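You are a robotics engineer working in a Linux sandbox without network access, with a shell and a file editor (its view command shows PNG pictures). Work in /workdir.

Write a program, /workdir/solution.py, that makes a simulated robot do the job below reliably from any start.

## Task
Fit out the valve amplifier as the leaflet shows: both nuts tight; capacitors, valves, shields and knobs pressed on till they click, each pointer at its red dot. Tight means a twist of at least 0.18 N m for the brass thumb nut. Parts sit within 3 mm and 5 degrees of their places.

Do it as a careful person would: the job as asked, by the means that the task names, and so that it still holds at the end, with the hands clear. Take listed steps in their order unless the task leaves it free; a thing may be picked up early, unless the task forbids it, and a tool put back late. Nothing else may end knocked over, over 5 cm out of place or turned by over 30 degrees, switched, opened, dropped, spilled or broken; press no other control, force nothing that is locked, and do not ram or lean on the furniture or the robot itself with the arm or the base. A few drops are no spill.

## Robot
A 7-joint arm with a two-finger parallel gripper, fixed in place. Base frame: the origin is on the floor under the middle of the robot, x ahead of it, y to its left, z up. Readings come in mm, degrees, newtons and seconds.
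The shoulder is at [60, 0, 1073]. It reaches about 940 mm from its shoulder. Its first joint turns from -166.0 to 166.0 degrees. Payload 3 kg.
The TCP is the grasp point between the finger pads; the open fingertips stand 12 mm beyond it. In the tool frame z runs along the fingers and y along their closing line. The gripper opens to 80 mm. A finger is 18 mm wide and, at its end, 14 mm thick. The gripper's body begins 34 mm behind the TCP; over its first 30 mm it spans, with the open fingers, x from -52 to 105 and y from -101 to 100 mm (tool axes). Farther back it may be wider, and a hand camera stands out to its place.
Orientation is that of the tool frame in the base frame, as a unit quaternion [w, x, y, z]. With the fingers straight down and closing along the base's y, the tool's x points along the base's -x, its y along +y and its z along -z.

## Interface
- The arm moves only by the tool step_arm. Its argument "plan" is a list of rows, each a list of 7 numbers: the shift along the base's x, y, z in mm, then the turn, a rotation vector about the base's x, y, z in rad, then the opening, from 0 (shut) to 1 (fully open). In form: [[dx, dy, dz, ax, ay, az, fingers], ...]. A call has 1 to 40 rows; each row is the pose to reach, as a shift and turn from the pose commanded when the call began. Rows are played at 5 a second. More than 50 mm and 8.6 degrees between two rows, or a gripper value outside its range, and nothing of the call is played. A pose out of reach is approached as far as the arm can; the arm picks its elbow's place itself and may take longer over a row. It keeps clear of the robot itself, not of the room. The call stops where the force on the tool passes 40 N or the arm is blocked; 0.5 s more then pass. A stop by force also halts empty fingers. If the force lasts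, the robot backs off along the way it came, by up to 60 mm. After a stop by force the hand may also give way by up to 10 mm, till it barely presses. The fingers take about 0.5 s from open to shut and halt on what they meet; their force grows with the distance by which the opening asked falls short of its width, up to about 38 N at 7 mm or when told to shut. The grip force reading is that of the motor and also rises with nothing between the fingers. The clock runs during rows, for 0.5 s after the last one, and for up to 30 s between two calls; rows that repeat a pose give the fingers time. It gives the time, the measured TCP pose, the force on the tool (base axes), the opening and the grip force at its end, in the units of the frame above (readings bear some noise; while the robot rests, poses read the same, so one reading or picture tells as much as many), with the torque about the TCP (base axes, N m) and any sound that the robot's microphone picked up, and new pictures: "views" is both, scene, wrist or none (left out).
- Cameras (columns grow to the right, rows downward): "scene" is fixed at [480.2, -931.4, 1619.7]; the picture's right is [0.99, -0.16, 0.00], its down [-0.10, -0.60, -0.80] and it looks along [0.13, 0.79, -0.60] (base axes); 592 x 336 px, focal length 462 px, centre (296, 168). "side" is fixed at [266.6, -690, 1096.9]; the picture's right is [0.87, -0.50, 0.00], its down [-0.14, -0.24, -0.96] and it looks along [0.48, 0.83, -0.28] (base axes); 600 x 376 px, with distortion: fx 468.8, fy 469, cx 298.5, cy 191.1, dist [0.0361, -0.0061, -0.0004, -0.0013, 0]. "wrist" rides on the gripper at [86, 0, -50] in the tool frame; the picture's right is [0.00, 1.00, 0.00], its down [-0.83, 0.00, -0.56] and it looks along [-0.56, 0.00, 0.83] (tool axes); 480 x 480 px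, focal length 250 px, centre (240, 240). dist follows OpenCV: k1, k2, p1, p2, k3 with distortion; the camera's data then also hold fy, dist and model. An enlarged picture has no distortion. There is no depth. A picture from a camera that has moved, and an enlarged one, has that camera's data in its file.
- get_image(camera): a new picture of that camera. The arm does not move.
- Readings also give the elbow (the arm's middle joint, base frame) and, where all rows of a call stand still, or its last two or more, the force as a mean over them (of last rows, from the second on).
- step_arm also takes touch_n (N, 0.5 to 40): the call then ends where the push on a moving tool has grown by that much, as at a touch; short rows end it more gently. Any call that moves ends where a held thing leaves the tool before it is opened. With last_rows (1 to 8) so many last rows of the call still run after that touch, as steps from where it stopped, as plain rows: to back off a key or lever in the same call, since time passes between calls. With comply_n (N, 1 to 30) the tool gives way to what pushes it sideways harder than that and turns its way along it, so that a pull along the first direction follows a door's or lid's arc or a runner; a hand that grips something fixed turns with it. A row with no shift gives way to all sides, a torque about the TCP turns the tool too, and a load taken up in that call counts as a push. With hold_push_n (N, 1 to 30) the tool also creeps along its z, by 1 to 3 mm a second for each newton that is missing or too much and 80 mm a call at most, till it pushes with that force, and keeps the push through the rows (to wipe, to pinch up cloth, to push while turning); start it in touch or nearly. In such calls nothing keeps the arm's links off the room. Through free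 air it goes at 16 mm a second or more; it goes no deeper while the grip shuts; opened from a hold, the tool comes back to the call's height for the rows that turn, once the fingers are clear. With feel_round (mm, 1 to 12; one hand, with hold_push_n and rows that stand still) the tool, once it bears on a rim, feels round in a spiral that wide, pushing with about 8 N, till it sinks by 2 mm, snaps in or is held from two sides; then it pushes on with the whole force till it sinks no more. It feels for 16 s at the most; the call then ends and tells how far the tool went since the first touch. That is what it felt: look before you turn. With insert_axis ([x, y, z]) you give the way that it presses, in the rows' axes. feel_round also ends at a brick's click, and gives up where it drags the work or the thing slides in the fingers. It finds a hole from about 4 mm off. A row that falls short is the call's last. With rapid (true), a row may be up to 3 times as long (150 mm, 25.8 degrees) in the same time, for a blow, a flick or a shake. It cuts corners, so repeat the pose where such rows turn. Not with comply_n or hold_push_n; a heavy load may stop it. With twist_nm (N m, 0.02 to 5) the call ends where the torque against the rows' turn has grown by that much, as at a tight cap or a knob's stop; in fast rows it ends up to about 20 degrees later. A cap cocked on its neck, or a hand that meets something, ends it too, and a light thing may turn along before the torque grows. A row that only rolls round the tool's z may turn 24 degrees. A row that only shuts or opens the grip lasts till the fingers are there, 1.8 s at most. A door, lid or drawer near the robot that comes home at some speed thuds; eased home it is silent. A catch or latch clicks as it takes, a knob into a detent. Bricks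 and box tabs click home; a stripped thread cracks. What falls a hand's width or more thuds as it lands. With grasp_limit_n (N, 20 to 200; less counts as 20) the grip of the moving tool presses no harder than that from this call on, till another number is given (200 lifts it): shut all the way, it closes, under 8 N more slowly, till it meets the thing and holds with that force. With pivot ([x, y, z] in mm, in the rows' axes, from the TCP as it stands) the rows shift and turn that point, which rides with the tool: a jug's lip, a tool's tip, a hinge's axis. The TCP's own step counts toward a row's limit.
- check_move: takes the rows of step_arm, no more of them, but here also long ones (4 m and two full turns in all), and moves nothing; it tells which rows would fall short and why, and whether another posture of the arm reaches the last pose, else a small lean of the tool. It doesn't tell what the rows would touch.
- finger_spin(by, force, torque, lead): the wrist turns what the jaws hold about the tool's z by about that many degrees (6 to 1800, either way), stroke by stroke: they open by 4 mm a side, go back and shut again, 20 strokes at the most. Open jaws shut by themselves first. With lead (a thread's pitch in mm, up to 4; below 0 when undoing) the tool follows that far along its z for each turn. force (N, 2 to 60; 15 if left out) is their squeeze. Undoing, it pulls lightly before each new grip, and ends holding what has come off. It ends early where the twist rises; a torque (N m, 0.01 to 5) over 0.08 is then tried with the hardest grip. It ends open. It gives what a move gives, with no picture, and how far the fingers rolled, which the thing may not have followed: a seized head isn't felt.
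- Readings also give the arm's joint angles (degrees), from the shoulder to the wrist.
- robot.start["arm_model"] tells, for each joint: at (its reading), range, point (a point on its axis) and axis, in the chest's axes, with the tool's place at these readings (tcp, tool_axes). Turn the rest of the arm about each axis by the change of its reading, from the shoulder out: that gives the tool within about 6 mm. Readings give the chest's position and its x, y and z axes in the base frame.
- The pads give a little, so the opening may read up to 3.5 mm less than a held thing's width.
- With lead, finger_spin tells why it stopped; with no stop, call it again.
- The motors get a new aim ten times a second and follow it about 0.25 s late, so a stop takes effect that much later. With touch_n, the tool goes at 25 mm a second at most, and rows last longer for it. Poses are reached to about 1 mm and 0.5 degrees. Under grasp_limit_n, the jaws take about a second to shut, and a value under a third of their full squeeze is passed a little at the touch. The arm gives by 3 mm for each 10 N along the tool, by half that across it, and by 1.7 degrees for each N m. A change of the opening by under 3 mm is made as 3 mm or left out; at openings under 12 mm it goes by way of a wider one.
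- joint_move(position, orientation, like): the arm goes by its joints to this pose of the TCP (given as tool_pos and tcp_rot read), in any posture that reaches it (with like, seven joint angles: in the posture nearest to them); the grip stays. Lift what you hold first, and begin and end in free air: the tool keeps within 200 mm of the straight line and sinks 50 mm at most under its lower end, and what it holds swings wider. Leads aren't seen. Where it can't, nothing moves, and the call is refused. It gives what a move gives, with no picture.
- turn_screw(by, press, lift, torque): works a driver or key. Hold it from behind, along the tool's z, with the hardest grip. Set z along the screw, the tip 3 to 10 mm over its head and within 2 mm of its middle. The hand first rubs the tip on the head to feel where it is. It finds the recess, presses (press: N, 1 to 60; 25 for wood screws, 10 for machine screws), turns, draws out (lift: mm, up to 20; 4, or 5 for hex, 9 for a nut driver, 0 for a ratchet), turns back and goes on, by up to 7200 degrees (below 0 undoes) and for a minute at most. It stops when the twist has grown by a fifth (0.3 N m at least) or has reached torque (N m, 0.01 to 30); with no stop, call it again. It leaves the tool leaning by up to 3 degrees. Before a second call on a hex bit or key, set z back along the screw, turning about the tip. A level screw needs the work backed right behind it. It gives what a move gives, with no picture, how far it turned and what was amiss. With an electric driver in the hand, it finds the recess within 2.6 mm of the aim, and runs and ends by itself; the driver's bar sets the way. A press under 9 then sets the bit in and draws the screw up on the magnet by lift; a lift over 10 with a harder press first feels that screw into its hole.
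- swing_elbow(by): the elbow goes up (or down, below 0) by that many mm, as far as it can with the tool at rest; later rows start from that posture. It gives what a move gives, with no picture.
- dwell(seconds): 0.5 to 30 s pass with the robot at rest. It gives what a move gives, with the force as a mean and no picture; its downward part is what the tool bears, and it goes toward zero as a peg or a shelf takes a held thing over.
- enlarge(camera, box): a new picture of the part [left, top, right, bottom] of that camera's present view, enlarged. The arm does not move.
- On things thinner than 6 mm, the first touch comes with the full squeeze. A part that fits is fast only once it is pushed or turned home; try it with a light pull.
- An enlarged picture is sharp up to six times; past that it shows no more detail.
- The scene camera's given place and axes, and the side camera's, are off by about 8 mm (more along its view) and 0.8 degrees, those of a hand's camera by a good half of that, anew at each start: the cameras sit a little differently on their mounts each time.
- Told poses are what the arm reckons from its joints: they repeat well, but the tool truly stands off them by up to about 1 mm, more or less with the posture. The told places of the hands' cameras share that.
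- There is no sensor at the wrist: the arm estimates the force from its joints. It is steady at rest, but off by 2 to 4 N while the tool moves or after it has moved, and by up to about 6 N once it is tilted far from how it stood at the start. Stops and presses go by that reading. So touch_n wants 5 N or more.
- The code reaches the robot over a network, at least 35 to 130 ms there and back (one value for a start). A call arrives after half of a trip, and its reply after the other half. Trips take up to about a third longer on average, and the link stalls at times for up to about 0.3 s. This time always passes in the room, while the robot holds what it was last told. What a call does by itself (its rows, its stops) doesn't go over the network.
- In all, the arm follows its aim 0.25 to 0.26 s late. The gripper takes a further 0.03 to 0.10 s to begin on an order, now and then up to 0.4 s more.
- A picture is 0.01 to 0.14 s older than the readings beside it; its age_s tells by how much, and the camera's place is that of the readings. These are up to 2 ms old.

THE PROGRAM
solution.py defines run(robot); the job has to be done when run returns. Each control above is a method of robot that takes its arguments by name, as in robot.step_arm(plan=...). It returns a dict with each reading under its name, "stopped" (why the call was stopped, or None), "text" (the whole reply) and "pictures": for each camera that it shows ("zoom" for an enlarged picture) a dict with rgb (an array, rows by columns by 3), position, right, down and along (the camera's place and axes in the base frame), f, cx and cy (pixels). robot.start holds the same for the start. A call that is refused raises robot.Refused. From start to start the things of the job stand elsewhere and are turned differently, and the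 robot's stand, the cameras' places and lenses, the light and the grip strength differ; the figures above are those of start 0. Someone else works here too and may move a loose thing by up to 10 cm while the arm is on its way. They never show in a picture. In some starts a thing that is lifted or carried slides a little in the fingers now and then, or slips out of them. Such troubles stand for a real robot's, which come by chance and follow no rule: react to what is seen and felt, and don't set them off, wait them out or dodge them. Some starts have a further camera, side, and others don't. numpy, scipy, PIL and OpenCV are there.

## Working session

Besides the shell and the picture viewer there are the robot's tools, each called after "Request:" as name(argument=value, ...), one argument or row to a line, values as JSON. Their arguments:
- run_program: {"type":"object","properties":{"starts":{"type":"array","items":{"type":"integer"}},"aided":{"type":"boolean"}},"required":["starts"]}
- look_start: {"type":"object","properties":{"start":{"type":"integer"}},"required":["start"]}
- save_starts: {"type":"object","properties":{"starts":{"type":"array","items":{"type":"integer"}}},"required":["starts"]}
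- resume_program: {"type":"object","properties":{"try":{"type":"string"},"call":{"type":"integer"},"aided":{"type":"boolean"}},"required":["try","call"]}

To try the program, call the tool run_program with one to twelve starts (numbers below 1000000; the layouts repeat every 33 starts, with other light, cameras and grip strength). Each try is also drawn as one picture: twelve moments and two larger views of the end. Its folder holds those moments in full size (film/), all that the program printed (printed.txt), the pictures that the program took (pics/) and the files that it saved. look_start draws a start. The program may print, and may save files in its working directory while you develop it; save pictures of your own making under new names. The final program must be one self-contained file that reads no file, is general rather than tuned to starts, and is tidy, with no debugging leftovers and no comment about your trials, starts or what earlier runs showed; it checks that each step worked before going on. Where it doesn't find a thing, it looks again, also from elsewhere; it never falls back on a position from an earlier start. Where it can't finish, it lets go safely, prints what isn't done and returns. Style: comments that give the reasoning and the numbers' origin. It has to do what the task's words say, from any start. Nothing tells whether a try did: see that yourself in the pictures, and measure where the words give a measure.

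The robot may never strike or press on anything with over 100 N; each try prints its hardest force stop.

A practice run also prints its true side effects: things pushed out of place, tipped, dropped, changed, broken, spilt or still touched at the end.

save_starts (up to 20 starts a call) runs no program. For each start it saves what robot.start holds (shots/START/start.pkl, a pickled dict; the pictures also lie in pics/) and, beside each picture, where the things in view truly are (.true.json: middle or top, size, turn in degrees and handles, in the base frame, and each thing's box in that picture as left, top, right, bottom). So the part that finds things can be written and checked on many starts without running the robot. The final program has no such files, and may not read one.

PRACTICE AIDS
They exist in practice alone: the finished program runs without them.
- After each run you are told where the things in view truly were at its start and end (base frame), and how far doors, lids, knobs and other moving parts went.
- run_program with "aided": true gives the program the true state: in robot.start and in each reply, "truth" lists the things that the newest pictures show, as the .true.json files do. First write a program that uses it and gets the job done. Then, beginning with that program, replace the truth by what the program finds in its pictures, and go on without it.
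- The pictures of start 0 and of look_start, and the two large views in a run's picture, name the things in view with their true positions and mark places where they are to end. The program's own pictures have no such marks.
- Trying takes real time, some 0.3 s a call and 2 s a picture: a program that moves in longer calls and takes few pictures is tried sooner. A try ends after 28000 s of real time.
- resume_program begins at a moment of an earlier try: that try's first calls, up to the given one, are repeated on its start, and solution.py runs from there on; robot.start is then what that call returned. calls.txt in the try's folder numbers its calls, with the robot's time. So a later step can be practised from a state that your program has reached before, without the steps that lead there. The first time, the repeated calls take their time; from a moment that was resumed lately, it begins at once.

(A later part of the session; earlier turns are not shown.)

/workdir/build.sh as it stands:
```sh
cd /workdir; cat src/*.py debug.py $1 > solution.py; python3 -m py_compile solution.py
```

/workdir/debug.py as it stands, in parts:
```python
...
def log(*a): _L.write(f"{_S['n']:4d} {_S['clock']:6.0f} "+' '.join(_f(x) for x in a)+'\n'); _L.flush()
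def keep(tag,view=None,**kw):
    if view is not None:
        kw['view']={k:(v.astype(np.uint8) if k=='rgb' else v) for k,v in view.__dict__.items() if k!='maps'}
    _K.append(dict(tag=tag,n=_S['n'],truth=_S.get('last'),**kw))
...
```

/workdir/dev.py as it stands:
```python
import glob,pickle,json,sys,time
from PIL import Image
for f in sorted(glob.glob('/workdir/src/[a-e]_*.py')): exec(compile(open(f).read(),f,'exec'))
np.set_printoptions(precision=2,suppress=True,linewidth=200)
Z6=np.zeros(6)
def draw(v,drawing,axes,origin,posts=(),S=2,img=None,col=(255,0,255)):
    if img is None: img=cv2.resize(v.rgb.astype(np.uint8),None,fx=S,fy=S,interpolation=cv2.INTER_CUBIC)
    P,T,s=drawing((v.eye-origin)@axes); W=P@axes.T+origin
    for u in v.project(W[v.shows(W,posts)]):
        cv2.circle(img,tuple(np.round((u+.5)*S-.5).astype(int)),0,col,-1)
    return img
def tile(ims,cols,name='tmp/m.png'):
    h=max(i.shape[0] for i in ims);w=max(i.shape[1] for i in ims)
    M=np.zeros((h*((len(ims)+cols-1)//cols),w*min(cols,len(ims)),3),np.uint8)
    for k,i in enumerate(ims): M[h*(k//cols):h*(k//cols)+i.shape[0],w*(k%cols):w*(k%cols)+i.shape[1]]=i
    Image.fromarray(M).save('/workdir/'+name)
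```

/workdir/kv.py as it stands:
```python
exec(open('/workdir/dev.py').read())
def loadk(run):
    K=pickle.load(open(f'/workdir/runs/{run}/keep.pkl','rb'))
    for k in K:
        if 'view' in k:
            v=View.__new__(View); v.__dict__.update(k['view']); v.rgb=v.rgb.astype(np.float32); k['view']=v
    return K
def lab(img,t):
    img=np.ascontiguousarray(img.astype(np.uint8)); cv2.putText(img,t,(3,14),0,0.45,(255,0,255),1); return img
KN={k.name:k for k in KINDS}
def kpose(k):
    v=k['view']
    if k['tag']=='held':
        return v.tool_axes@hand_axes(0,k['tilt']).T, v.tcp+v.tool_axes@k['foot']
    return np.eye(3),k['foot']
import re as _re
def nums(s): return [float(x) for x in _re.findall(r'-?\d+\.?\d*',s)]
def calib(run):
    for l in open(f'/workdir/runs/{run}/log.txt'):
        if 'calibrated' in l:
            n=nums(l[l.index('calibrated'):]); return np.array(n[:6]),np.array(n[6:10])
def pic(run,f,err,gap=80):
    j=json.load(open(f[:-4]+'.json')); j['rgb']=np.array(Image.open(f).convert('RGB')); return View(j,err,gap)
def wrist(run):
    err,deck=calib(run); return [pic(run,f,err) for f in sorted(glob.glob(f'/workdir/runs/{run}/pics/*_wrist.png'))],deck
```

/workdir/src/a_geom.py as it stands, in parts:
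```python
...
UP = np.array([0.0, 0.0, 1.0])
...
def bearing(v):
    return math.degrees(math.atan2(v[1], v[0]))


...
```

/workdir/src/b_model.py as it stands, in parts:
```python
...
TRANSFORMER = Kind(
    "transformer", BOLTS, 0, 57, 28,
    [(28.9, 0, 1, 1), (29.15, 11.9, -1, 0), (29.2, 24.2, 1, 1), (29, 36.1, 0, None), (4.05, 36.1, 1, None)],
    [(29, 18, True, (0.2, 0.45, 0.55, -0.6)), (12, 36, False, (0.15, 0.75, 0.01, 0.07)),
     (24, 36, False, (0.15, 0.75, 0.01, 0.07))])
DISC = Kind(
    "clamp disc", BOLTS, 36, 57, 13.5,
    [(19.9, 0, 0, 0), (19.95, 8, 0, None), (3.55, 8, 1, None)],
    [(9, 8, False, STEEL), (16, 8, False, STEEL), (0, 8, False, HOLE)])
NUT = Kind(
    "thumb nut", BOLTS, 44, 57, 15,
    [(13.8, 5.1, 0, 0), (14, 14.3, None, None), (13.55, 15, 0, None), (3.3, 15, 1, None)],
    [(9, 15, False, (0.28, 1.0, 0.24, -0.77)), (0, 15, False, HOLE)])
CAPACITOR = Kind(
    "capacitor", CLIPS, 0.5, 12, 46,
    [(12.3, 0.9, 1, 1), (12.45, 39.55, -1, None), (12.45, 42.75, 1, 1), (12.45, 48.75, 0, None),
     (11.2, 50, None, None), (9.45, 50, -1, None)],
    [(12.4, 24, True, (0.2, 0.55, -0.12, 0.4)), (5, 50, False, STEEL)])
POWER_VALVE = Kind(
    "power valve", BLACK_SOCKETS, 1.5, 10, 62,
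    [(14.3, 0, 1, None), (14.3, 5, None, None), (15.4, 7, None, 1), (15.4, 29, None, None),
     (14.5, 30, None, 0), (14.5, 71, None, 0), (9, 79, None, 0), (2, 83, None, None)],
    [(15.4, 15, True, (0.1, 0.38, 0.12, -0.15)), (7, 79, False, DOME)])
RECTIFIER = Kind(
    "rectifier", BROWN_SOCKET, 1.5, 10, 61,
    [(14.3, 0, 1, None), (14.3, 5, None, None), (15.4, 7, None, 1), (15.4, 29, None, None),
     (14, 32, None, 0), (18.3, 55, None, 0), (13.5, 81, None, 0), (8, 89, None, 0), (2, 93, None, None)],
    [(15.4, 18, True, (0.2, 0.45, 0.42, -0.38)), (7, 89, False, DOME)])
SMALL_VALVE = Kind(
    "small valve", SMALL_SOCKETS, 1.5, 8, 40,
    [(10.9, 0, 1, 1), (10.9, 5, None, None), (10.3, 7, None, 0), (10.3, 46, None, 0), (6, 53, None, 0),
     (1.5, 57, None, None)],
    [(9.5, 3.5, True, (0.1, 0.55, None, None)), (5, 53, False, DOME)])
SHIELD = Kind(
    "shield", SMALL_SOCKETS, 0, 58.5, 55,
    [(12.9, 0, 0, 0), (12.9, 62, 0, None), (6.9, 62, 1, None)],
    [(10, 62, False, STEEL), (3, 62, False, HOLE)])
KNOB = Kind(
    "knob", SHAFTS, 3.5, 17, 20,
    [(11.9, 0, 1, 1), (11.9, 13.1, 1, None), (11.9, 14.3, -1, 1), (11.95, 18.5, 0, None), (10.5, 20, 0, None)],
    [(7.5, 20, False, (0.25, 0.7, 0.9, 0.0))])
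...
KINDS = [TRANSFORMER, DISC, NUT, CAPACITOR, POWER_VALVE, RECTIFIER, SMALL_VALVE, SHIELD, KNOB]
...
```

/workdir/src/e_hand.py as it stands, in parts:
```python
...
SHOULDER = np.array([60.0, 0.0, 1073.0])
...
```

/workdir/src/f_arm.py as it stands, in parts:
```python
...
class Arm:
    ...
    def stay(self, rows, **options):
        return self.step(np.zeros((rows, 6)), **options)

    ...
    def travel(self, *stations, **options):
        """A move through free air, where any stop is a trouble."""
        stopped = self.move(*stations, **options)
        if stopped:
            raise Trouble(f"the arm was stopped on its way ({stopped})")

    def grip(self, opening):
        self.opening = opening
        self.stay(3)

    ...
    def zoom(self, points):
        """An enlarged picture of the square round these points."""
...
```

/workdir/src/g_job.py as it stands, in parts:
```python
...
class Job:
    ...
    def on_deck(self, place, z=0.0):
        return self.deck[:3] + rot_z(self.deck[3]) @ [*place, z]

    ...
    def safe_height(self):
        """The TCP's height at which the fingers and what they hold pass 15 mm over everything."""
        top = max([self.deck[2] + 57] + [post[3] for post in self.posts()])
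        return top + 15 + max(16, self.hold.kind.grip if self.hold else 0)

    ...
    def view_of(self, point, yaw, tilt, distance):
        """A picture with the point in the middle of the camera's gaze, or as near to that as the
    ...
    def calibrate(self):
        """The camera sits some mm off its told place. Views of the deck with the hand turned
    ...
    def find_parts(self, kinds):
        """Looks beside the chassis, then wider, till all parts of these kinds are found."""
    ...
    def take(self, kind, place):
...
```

View /workdir/tmp/m.png

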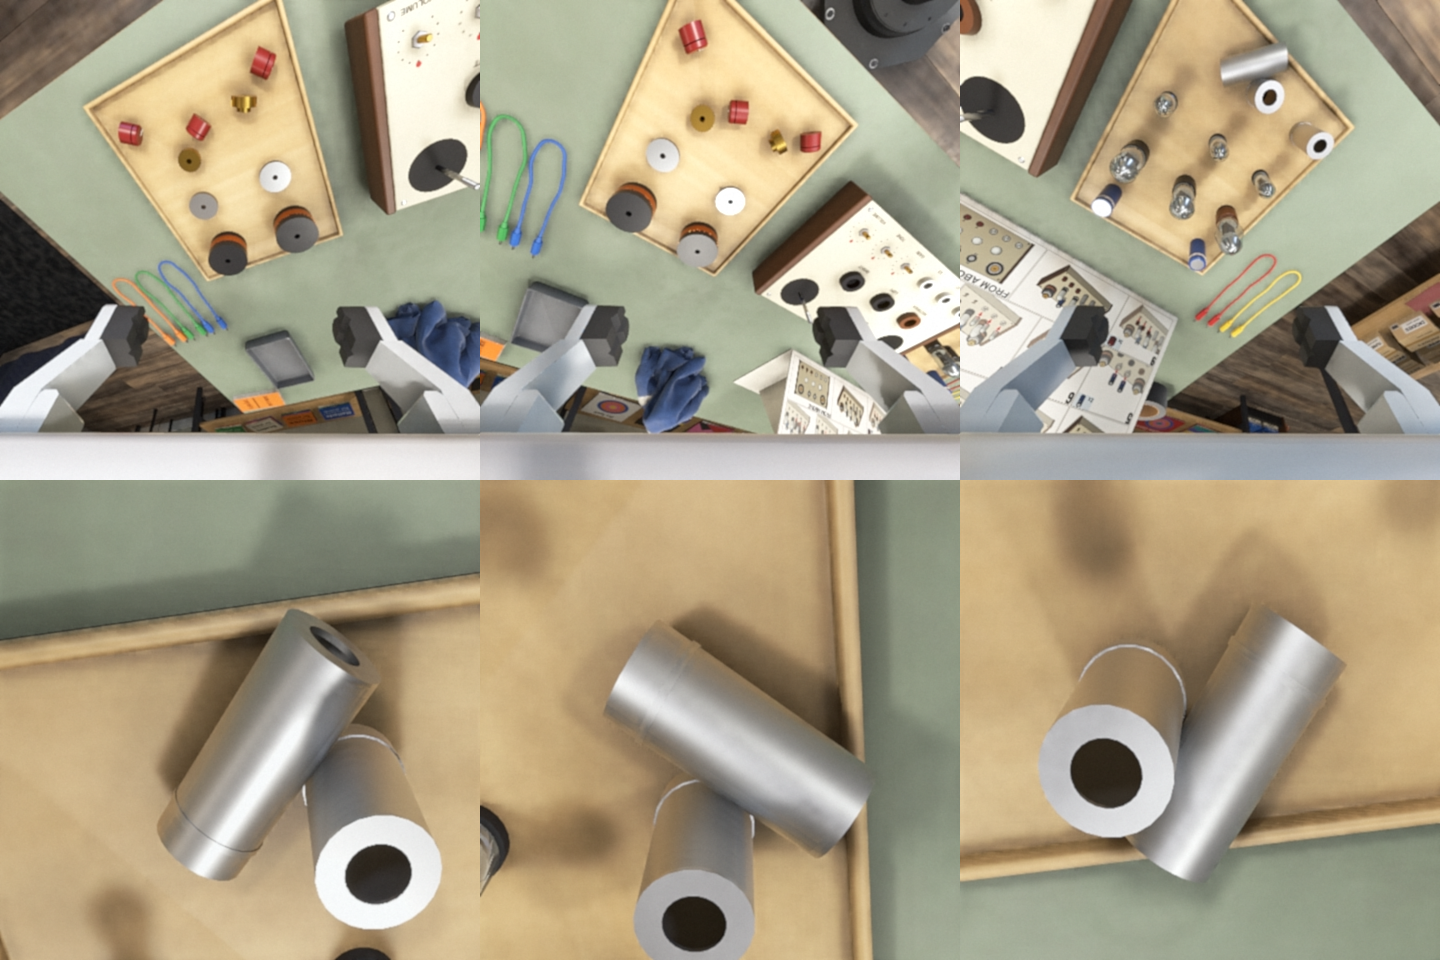

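```bash
cd /workdir && cat > tmp/e3.py <<'E'
def _run(robot):
    job=Job(robot); arm=job.arm; rng=np.random.default_rng(int(robot.start['tool_pos'][0]*10))
    job.check_hold=lambda:None
    job.draw_within_reach=lambda *a:None
    globals()['spy']=lambda:None
    job.calibrate(); job.find_parts(KINDS)
    def shots(c,tag,dist=300,yaws=(-30,60)):
        for yaw in yaws:
            v=job.view_of(np.r_[c[:2],job.floor],yaw+bearing(c-SHOULDER),0,dist); keep(tag,view=v,deck=job.deck,white=job.white)
    extra=[]
    for kind,tilt,where in [(CAPACITOR,45,(20,205)),(POWER_VALVE,40,(-20,-320)),(SMALL_VALVE,40,(25,60)),(SHIELD,45,(-130,-60)),(RECTIFIER,40,None),(SMALL_VALVE,45,None),(POWER_VALVE,30,(-140,100)),(KNOB,100,None),(NUT,100,None),(NUT,60,None),(DISC,80,None),(TRANSFORMER,80,None)]:
        try:
            job.take(kind,kind.places[0]); home=job.hold.home
            arm.travel(np.r_[arm.tcp[:2],job.safe_height()+10])
            if where: 
                p=job.on_deck(where); arm.travel((np.r_[p[:2],arm.tcp[2]],bearing(p-SHOULDER)+rng.uniform(-60,60),0))
            if tilt>60: arm.travel((arm.tcp+30*UP,bearing(arm.tcp-SHOULDER)+90,0))
            arm.travel((arm.tcp,arm.yaw,tilt))
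            arm.grip(2*kind.radius+20); arm.stay(4)
            log('dropped',kind.name,arm.tcp)
            arm.travel((arm.tcp,arm.yaw,0))
        except Trouble as t:
            log('TROUBLE',t)
        job.hold=None; arm.grip(80)
        if kind.height<40: extra.append(arm.tcp.copy())
        shots(arm.tcp,'drop '+kind.name)
        for p in list(job.loose):
            if any(e['tilt']>3 and np.hypot(*(p.foot-e['centre'])[:2])<35 for e in _S['last']): job.loose.remove(p)
    for place in ((-10,320),(-10,0),(-10,-320)):
        c=job.on_deck(place); shots(c,'all',330,(-60,0,60,130))
    for e in [e for e in _S['last'] if e['tilt']>3]:
        c=np.array(e['centre']); log('fallen',e)
        if c[2]<700: continue
        for yaw in (-50,40,130):
            v=job.view_of(c,yaw+bearing(c-SHOULDER),0,190)
            h=max(e['size'])/2+12
            z=arm.zoom([c+[x,y,0] for x in(-h,h) for y in(-h,h)]); keep('near',view=z,thing=e,deck=job.deck,white=job.white)
    for c in extra[:3]:
        c=np.r_[c[:2],752]
        for yaw in (-50,40,130):
            v=job.view_of(c,yaw+bearing(c-SHOULDER),0,190); h=45
            z=arm.zoom([c+[x,y,0] for x in(-h,h) for y in(-h,h)]); keep('near2',view=z,deck=job.deck,white=job.white)
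E
sh build.sh tmp/e3.py
```

```text
(no output)
```

Request:
run_program(
  starts=[10],
  aided=true,
)

```text
start 10: the program ran to its end; ended at 852 s after 273 calls; force stops 0; side effects: none; picture: runs/022_start10/film.png
truly, at the start (base frame, mm): amplifier chassis middle [685.0, 110.0, 794.0], turned -84.0 degrees; ring transformer middle [760.0, -157.0, 763.0], turned -85.0 degrees; clamp disc middle [681.0, -164.0, 749.0], turned -85.0 degrees; ring transformer middle [769.0, -260.0, 763.0], turned -85.0 degrees; clamp disc middle [690.0, -267.0, 749.0], turned -85.0 degrees; small valve middle [616.0, 502.0, 773.0], turned -90.0 degrees; valve shield middle [548.0, 502.0, 776.0], turned -90.0 degrees; small valve middle [616.0, 430.0, 773.0], turned -90.0 degrees; valve shield middle [548.0, 430.0, 776.0], turned -90.0 degrees; small valve middle [616.0, 358.0, 773.0], turned -90.0 degrees; valve shield middle [548.0, 358.0, 776.0], turned -90.0 degrees; rectifier valve middle [684.0, 502.0, 791.0], turned -90.0 degrees; power valve middle [684.0, 430.0, 786.0], turned -90.0 degrees; power valve middle [684.0, 358.0, 786.0], turned -90.0 degrees; can capacitor middle [752.0, 502.0, 770.0], turned -90.0 degrees; can capacitor middle [752.0, 358.0, 770.0], turned -90.0 degrees
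truly, at the end (base frame, mm): amplifier chassis middle [685.0, 110.0, 794.0], turned -84.0 degrees; ring transformer middle [769.0, -119.0, 768.0], turned -36.0 degrees; clamp disc middle [678.0, -173.0, 765.0], turned -15.0 degrees; ring transformer middle [769.0, -260.0, 763.0], turned -85.0 degrees; clamp disc middle [690.0, -267.0, 749.0], turned -85.0 degrees; small valve middle [712.0, 178.0, 802.0], turned -17.0 degrees; valve shield middle [548.0, 502.0, 776.0], turned -90.0 degrees; small valve middle [615.0, 523.0, 755.0], turned -102.0 degrees; valve shield middle [548.0, 430.0, 776.0], turned -90.0 degrees; small valve middle [585.0, 367.0, 757.0], turned -109.0 degrees; valve shield middle [538.0, 17.0, 753.0], turned -6.0 degrees; rectifier valve middle [694.0, 557.0, 764.0], turned 57.0 degrees; power valve middle [663.0, 472.0, 760.0], turned -157.0 degrees; power valve middle [707.0, 400.0, 760.0], turned -26.0 degrees; can capacitor middle [752.0, 502.0, 770.0], turned -90.0 degrees; can capacitor middle [616.0, 389.0, 758.0], turned 47.0 degrees
```

```bash
cd /workdir; grep -E "dropped|TROUBLE|fallen" runs/022_start10/log.txt | cut -c1-200; cat > tmp/a.py <<'E'
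exec(open('/workdir/kv.py').read())
K=loadk('022_start10')
A=[k for k in K if k['tag']=='all']
tile([A[i]['view'].rgb.astype(np.uint8) for i in (1,2,5,6,9,10)],3)
N=[k for k in K if k['tag']=='near']
tile([lab(cv2.resize(n['view'].rgb,(260,260),interpolation=cv2.INTER_AREA),n['thing']['name']) for n in N],6,'tmp/m1.png')
E
python3 tmp/a.py
```

```text
  22     79 dropped capacitor [681.65 314.16 919.44]
  30    101 TROUBLE the power valve is not where it was
  44    138 dropped small valve [703.79 170.96 912.62]
  59    172 dropped shield [563.39  33.46 929.02]
  77    274 TROUBLE no rectifier is to be seen
  92    324 dropped small valve [615.84 428.05 912.84]
 110    426 TROUBLE no power valve is to be seen
 125    468 dropped knob [ 559.55 -155.04  922.91]
 136    495 TROUBLE the arm was stopped on its way (stopped in row 6: the held thing left the tool; the commanded pose is now the measured one)
 149    523 dropped thumb nut [ 624.85 -259.44  889.61]
 164    559 dropped clamp disc [ 681.05 -165.04  919.01]
 179    597 dropped transformer [ 761.54 -158.54  931.61]
 195    660 fallen {'name': 'ring transformer', 'centre': [769.0, -119.0, 768.0], 'size': [58.0, 58.0, 36.0], 'yaw': -36.0, 'tilt': 170, 'foot_top_z': [743.0, 792.0]}
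 201    674 fallen {'name': 'clamp disc', 'centre': [678.0, -173.0, 765.0], 'size': [40.0, 40.0, 8.0], 'yaw': -15.0, 'tilt': 90, 'foot_top_z': [737.0, 793.0]}
 207    689 fallen {'name': 'small valve', 'centre': [712.0, 178.0, 802.0], 'size': [21.0, 21.0, 57.0], 'yaw': -17.0, 'tilt': 90, 'foot_top_z': [790.0, 815.0]}
 213    703 fallen {'name': 'small valve', 'centre': [615.0, 523.0, 755.0], 'size': [21.0, 21.0, 57.0], 'yaw': -102.0, 'tilt': 90, 'foot_top_z': [741.0, 770.0]}
 219    717 fallen {'name': 'small valve', 'centre': [585.0, 367.0, 757.0], 'size': [21.0, 21.0, 57.0], 'yaw': -109.0, 'tilt': 98, 'foot_top_z': [740.0, 775.0]}
 225    732 fallen {'name': 'valve shield', 'centre': [538.0, 17.0, 753.0], 'size': [26.0, 26.0, 62.0], 'yaw': -6.0, 'tilt': 90, 'foot_top_z': [737.0, 769.0]}
 231    747 fallen {'name': 'rectifier valve', 'centre': [694.0, 557.0, 764.0], 'size': [37.0, 37.0, 93.0], 'yaw': 57.0, 'tilt': 110, 'foot_top_z': [730.0, 799.0]}
 237    761 fallen {'name': 'power valve', 'centre': [663.0, 472.0, 760.0], 'size': [31.0, 31.0, 83.0], 'yaw': -157.0, 'tilt': 91, 'foot_top_z': [738.0, 782.0]}
 243    776 fallen {'name': 'power valve', 'centre': [707.0, 400.0, 760.0], 'size': [31.0, 31.0, 83.0], 'yaw': -26.0, 'tilt': 91, 'foot_top_z': [738.0, 782.0]}
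 249    791 fallen {'name': 'can capacitor', 'centre': [616.0, 389.0, 758.0], 'size': [25.0, 25.0, 50.0], 'yaw': 47.0, 'tilt': 90, 'foot_top_z': [741.0, 774.0]}
```

View /workdir/tmp/m.png

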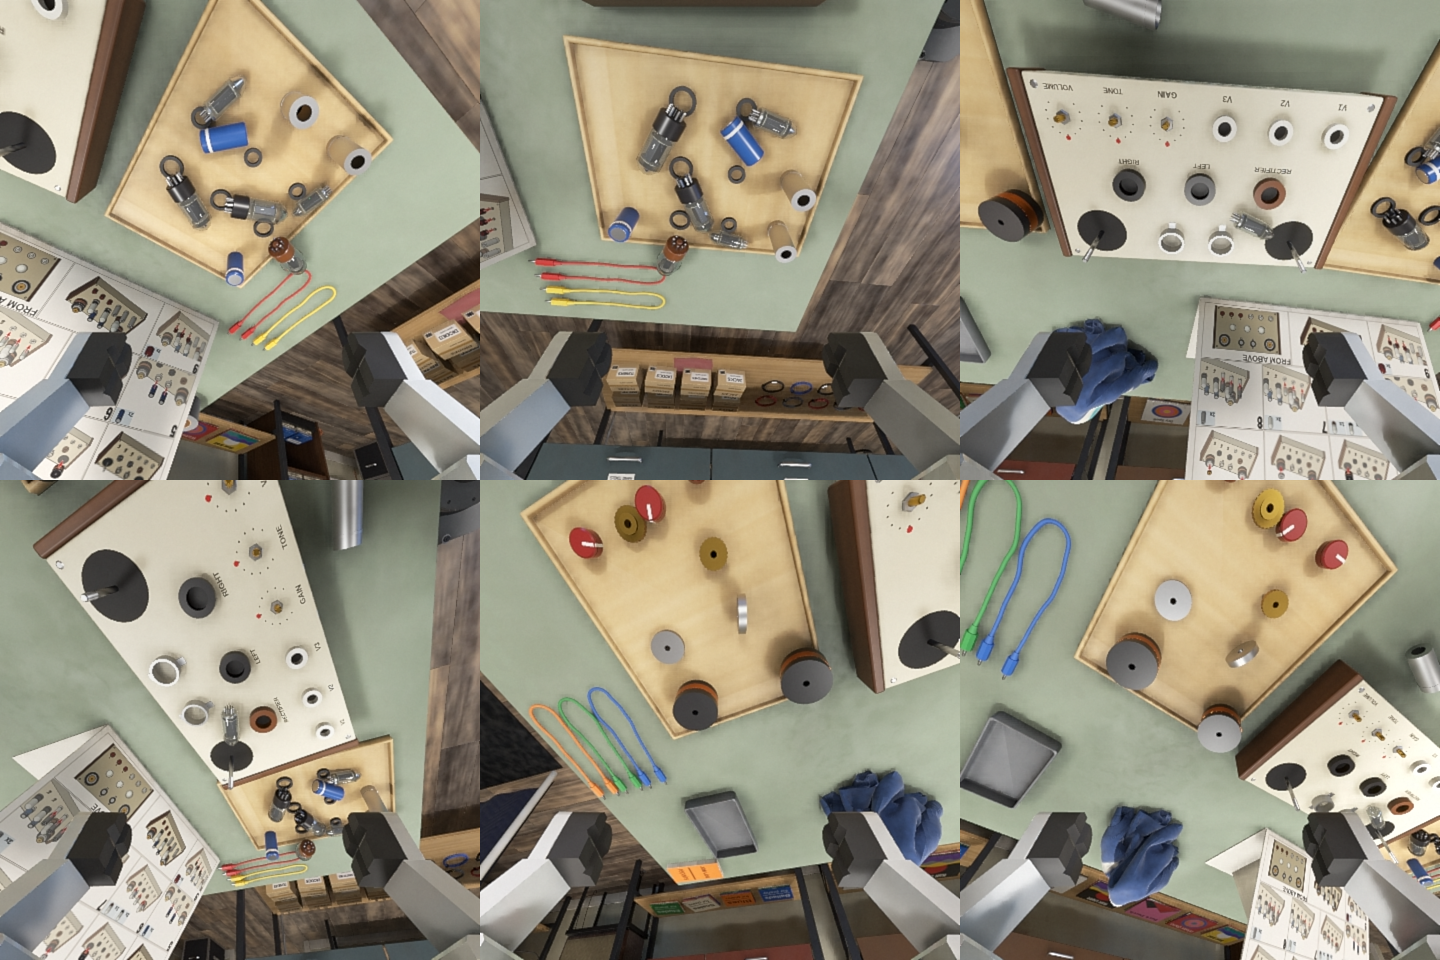

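View /workdir/tmp/m1.png

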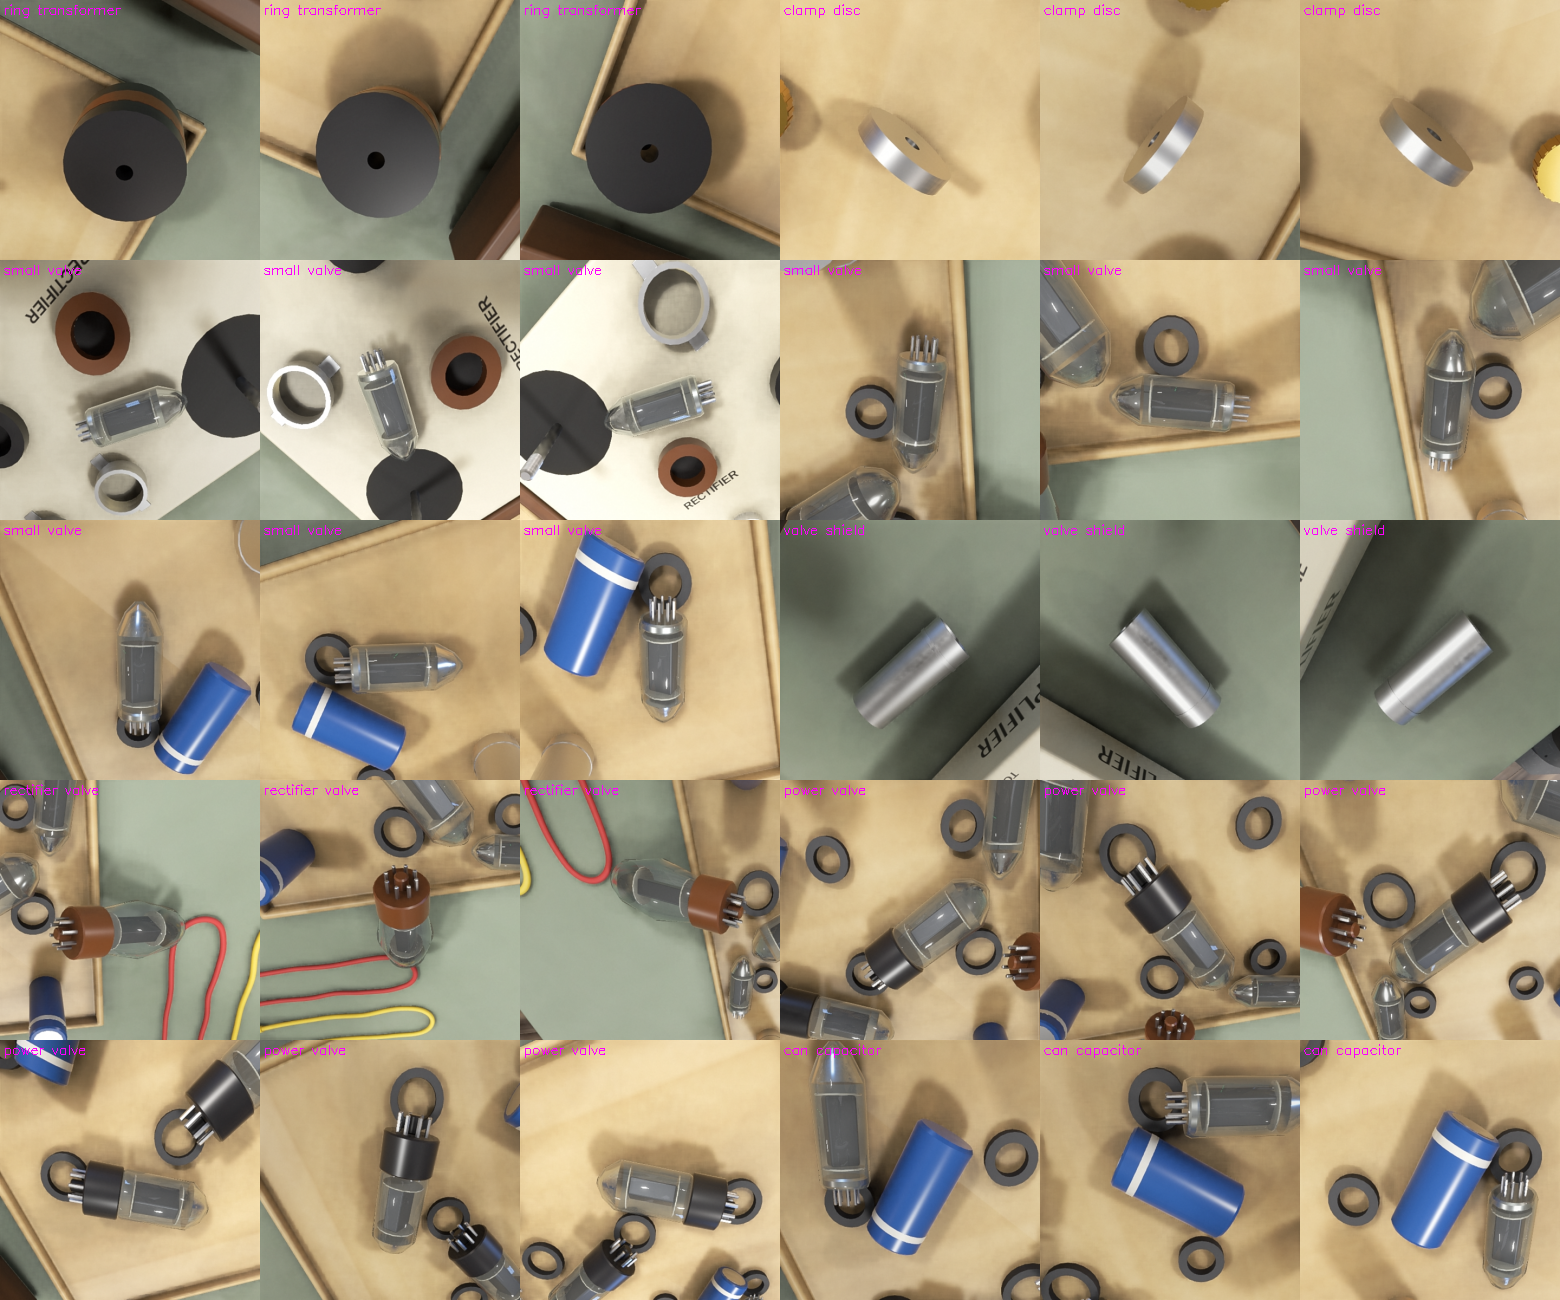

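```bash
cd /workdir && mkdir -p old && cp -r src old/src1 && cat t8.py | head -50; cat t9.py | head -40; grep -n "def " t6.py
```

```text
exec(open('/workdir/dev.py').read()); exec(open('tmp/shapes.py').read())
KN=dict(zip('transformer disc nut capacitor power rectifier small shield knob'.split(),KINDS))
ims=[]
for s in STARTS:
    V,deck,parts=load(s); white=deck_colour(V[1:7],deck); W=V[7:9]
    posts=[Part(KN[k],np.r_[p,deck[2]-47]).post for k,p in parts if k!='small']
    F=search_parts(W,white,SMALL_VALVE,deck[:3]+[0,320,-47],230,posts)
    tp=[p for k,p in parts if k=='small']
    print(s,[(round(float(sc),2),int(min(np.linalg.norm(f[:2]-p) for p in tp))) for sc,f in F[:6]],'|',end=' ')
    for p in tp:
        f,sh=align(W,SMALL_VALVE.drawing,level_pose,np.r_[p,deck[2]-47],(3,1.5,1),posts,[3,3,1])
        print(round(sh,2),[round(float(tint_match([w],white,SMALL_VALVE,f[None],posts)[0]),2) for w in W],round(float(tray_match(W,white,SMALL_VALVE,f[None])[0]),2),end='; ')
        if s in (38,41,43,45):
          for w in W:
            u=w.project(f+28*UP).astype(int); ims.append(cv2.resize(w.rgb[u[1]-25:u[1]+25,u[0]-25:u[0]+25].astype(np.uint8),None,fx=4,fy=4,interpolation=cv2.INTER_CUBIC))
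    print()
tile(ims,6)
exec(open('kv.py').read())
K=[k for r in ('014_start0','017_start1','017_start2','017_start10','017_start5') for k in loadk(r) if 'kind' in k]
def maps(kind,tags,R=22,Z0=-3,Z1=None,st=.2):
    Z1=KN[kind].height+6
    r,z=np.meshgrid(np.arange(0,R,st),np.arange(Z1,Z0,-st)); rim=0;fl=0;n=0
    for k in K:
        if k['kind']!=kind or k['tag'] not in tags: continue
        v=k['view'];A,o=kpose(k); eye=(v.eye-o)@A; f=math.atan2(eye[1],eye[0]); rho=math.hypot(*eye[:2])
        g=cv2.GaussianBlur(np.sqrt(v.rgb),(0,0),1.0); acc=0
        for a in f+np.radians(np.arange(-75,76,7.5)):
            P=np.dstack([r*np.cos(a),r*np.sin(a),z])@A.T+o; T=np.array([-np.sin(a),np.cos(a),0])@A.T
            uv,nn=v.normals(P,T); acc=acc+v.sample(uv+nn,g)-v.sample(uv-nn,g)
        rim=rim+np.linalg.norm(acc,axis=2)/21
        for s in(-1,1):
            a=f+s*np.arccos(r/rho); P=np.dstack([r*np.cos(a),r*np.sin(a),z])@A.T+o
            uv,nn=v.normals(P,A[:,2]); fl=fl+np.sqrt(np.linalg.norm(v.sample(uv+nn,g)-v.sample(uv-nn,g),axis=2))
        n+=1
    def im(m): 
        m=np.clip(m/np.percentile(m,99.7),0,1); I=cv2.resize(np.dstack([m*255]*3).astype(np.uint8),None,fx=2,fy=2)
        for zz in range(0,int(Z1),5):
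            y=int((Z1-zz)/st*2); cv2.line(I,(0,y),(5,y),(255,255,0)); cv2.putText(I,str(zz),(6,y+4),0,.35,(255,255,0))
        for rr in range(5,R,5): cv2.line(I,(int(rr/st*2),0),(int(rr/st*2),8),(255,255,0))
        for row in KN[kind].shape: cv2.circle(I,(int(row[0]/st*2),int((Z1-row[1])/st*2)),2,(255,0,0),-1)
        return I
    from scipy.ndimage import maximum_filter
    pk=(rim==maximum_filter(rim,15))&(r>2); idx=np.argsort(-rim[pk])[:9]
    print(kind,n,[(round(float(a),1),round(float(b),1),round(float(c/n),2)) for a,b,c in zip(r[pk][idx],z[pk][idx],rim[pk][idx])])
    return [im(rim),im(fl)]
if __name__=='__main__':
    ims=[]
    for kind in sys.argv[2:]: ims+=maps(kind,sys.argv[1].split(','))
    tile(ims,8)
```

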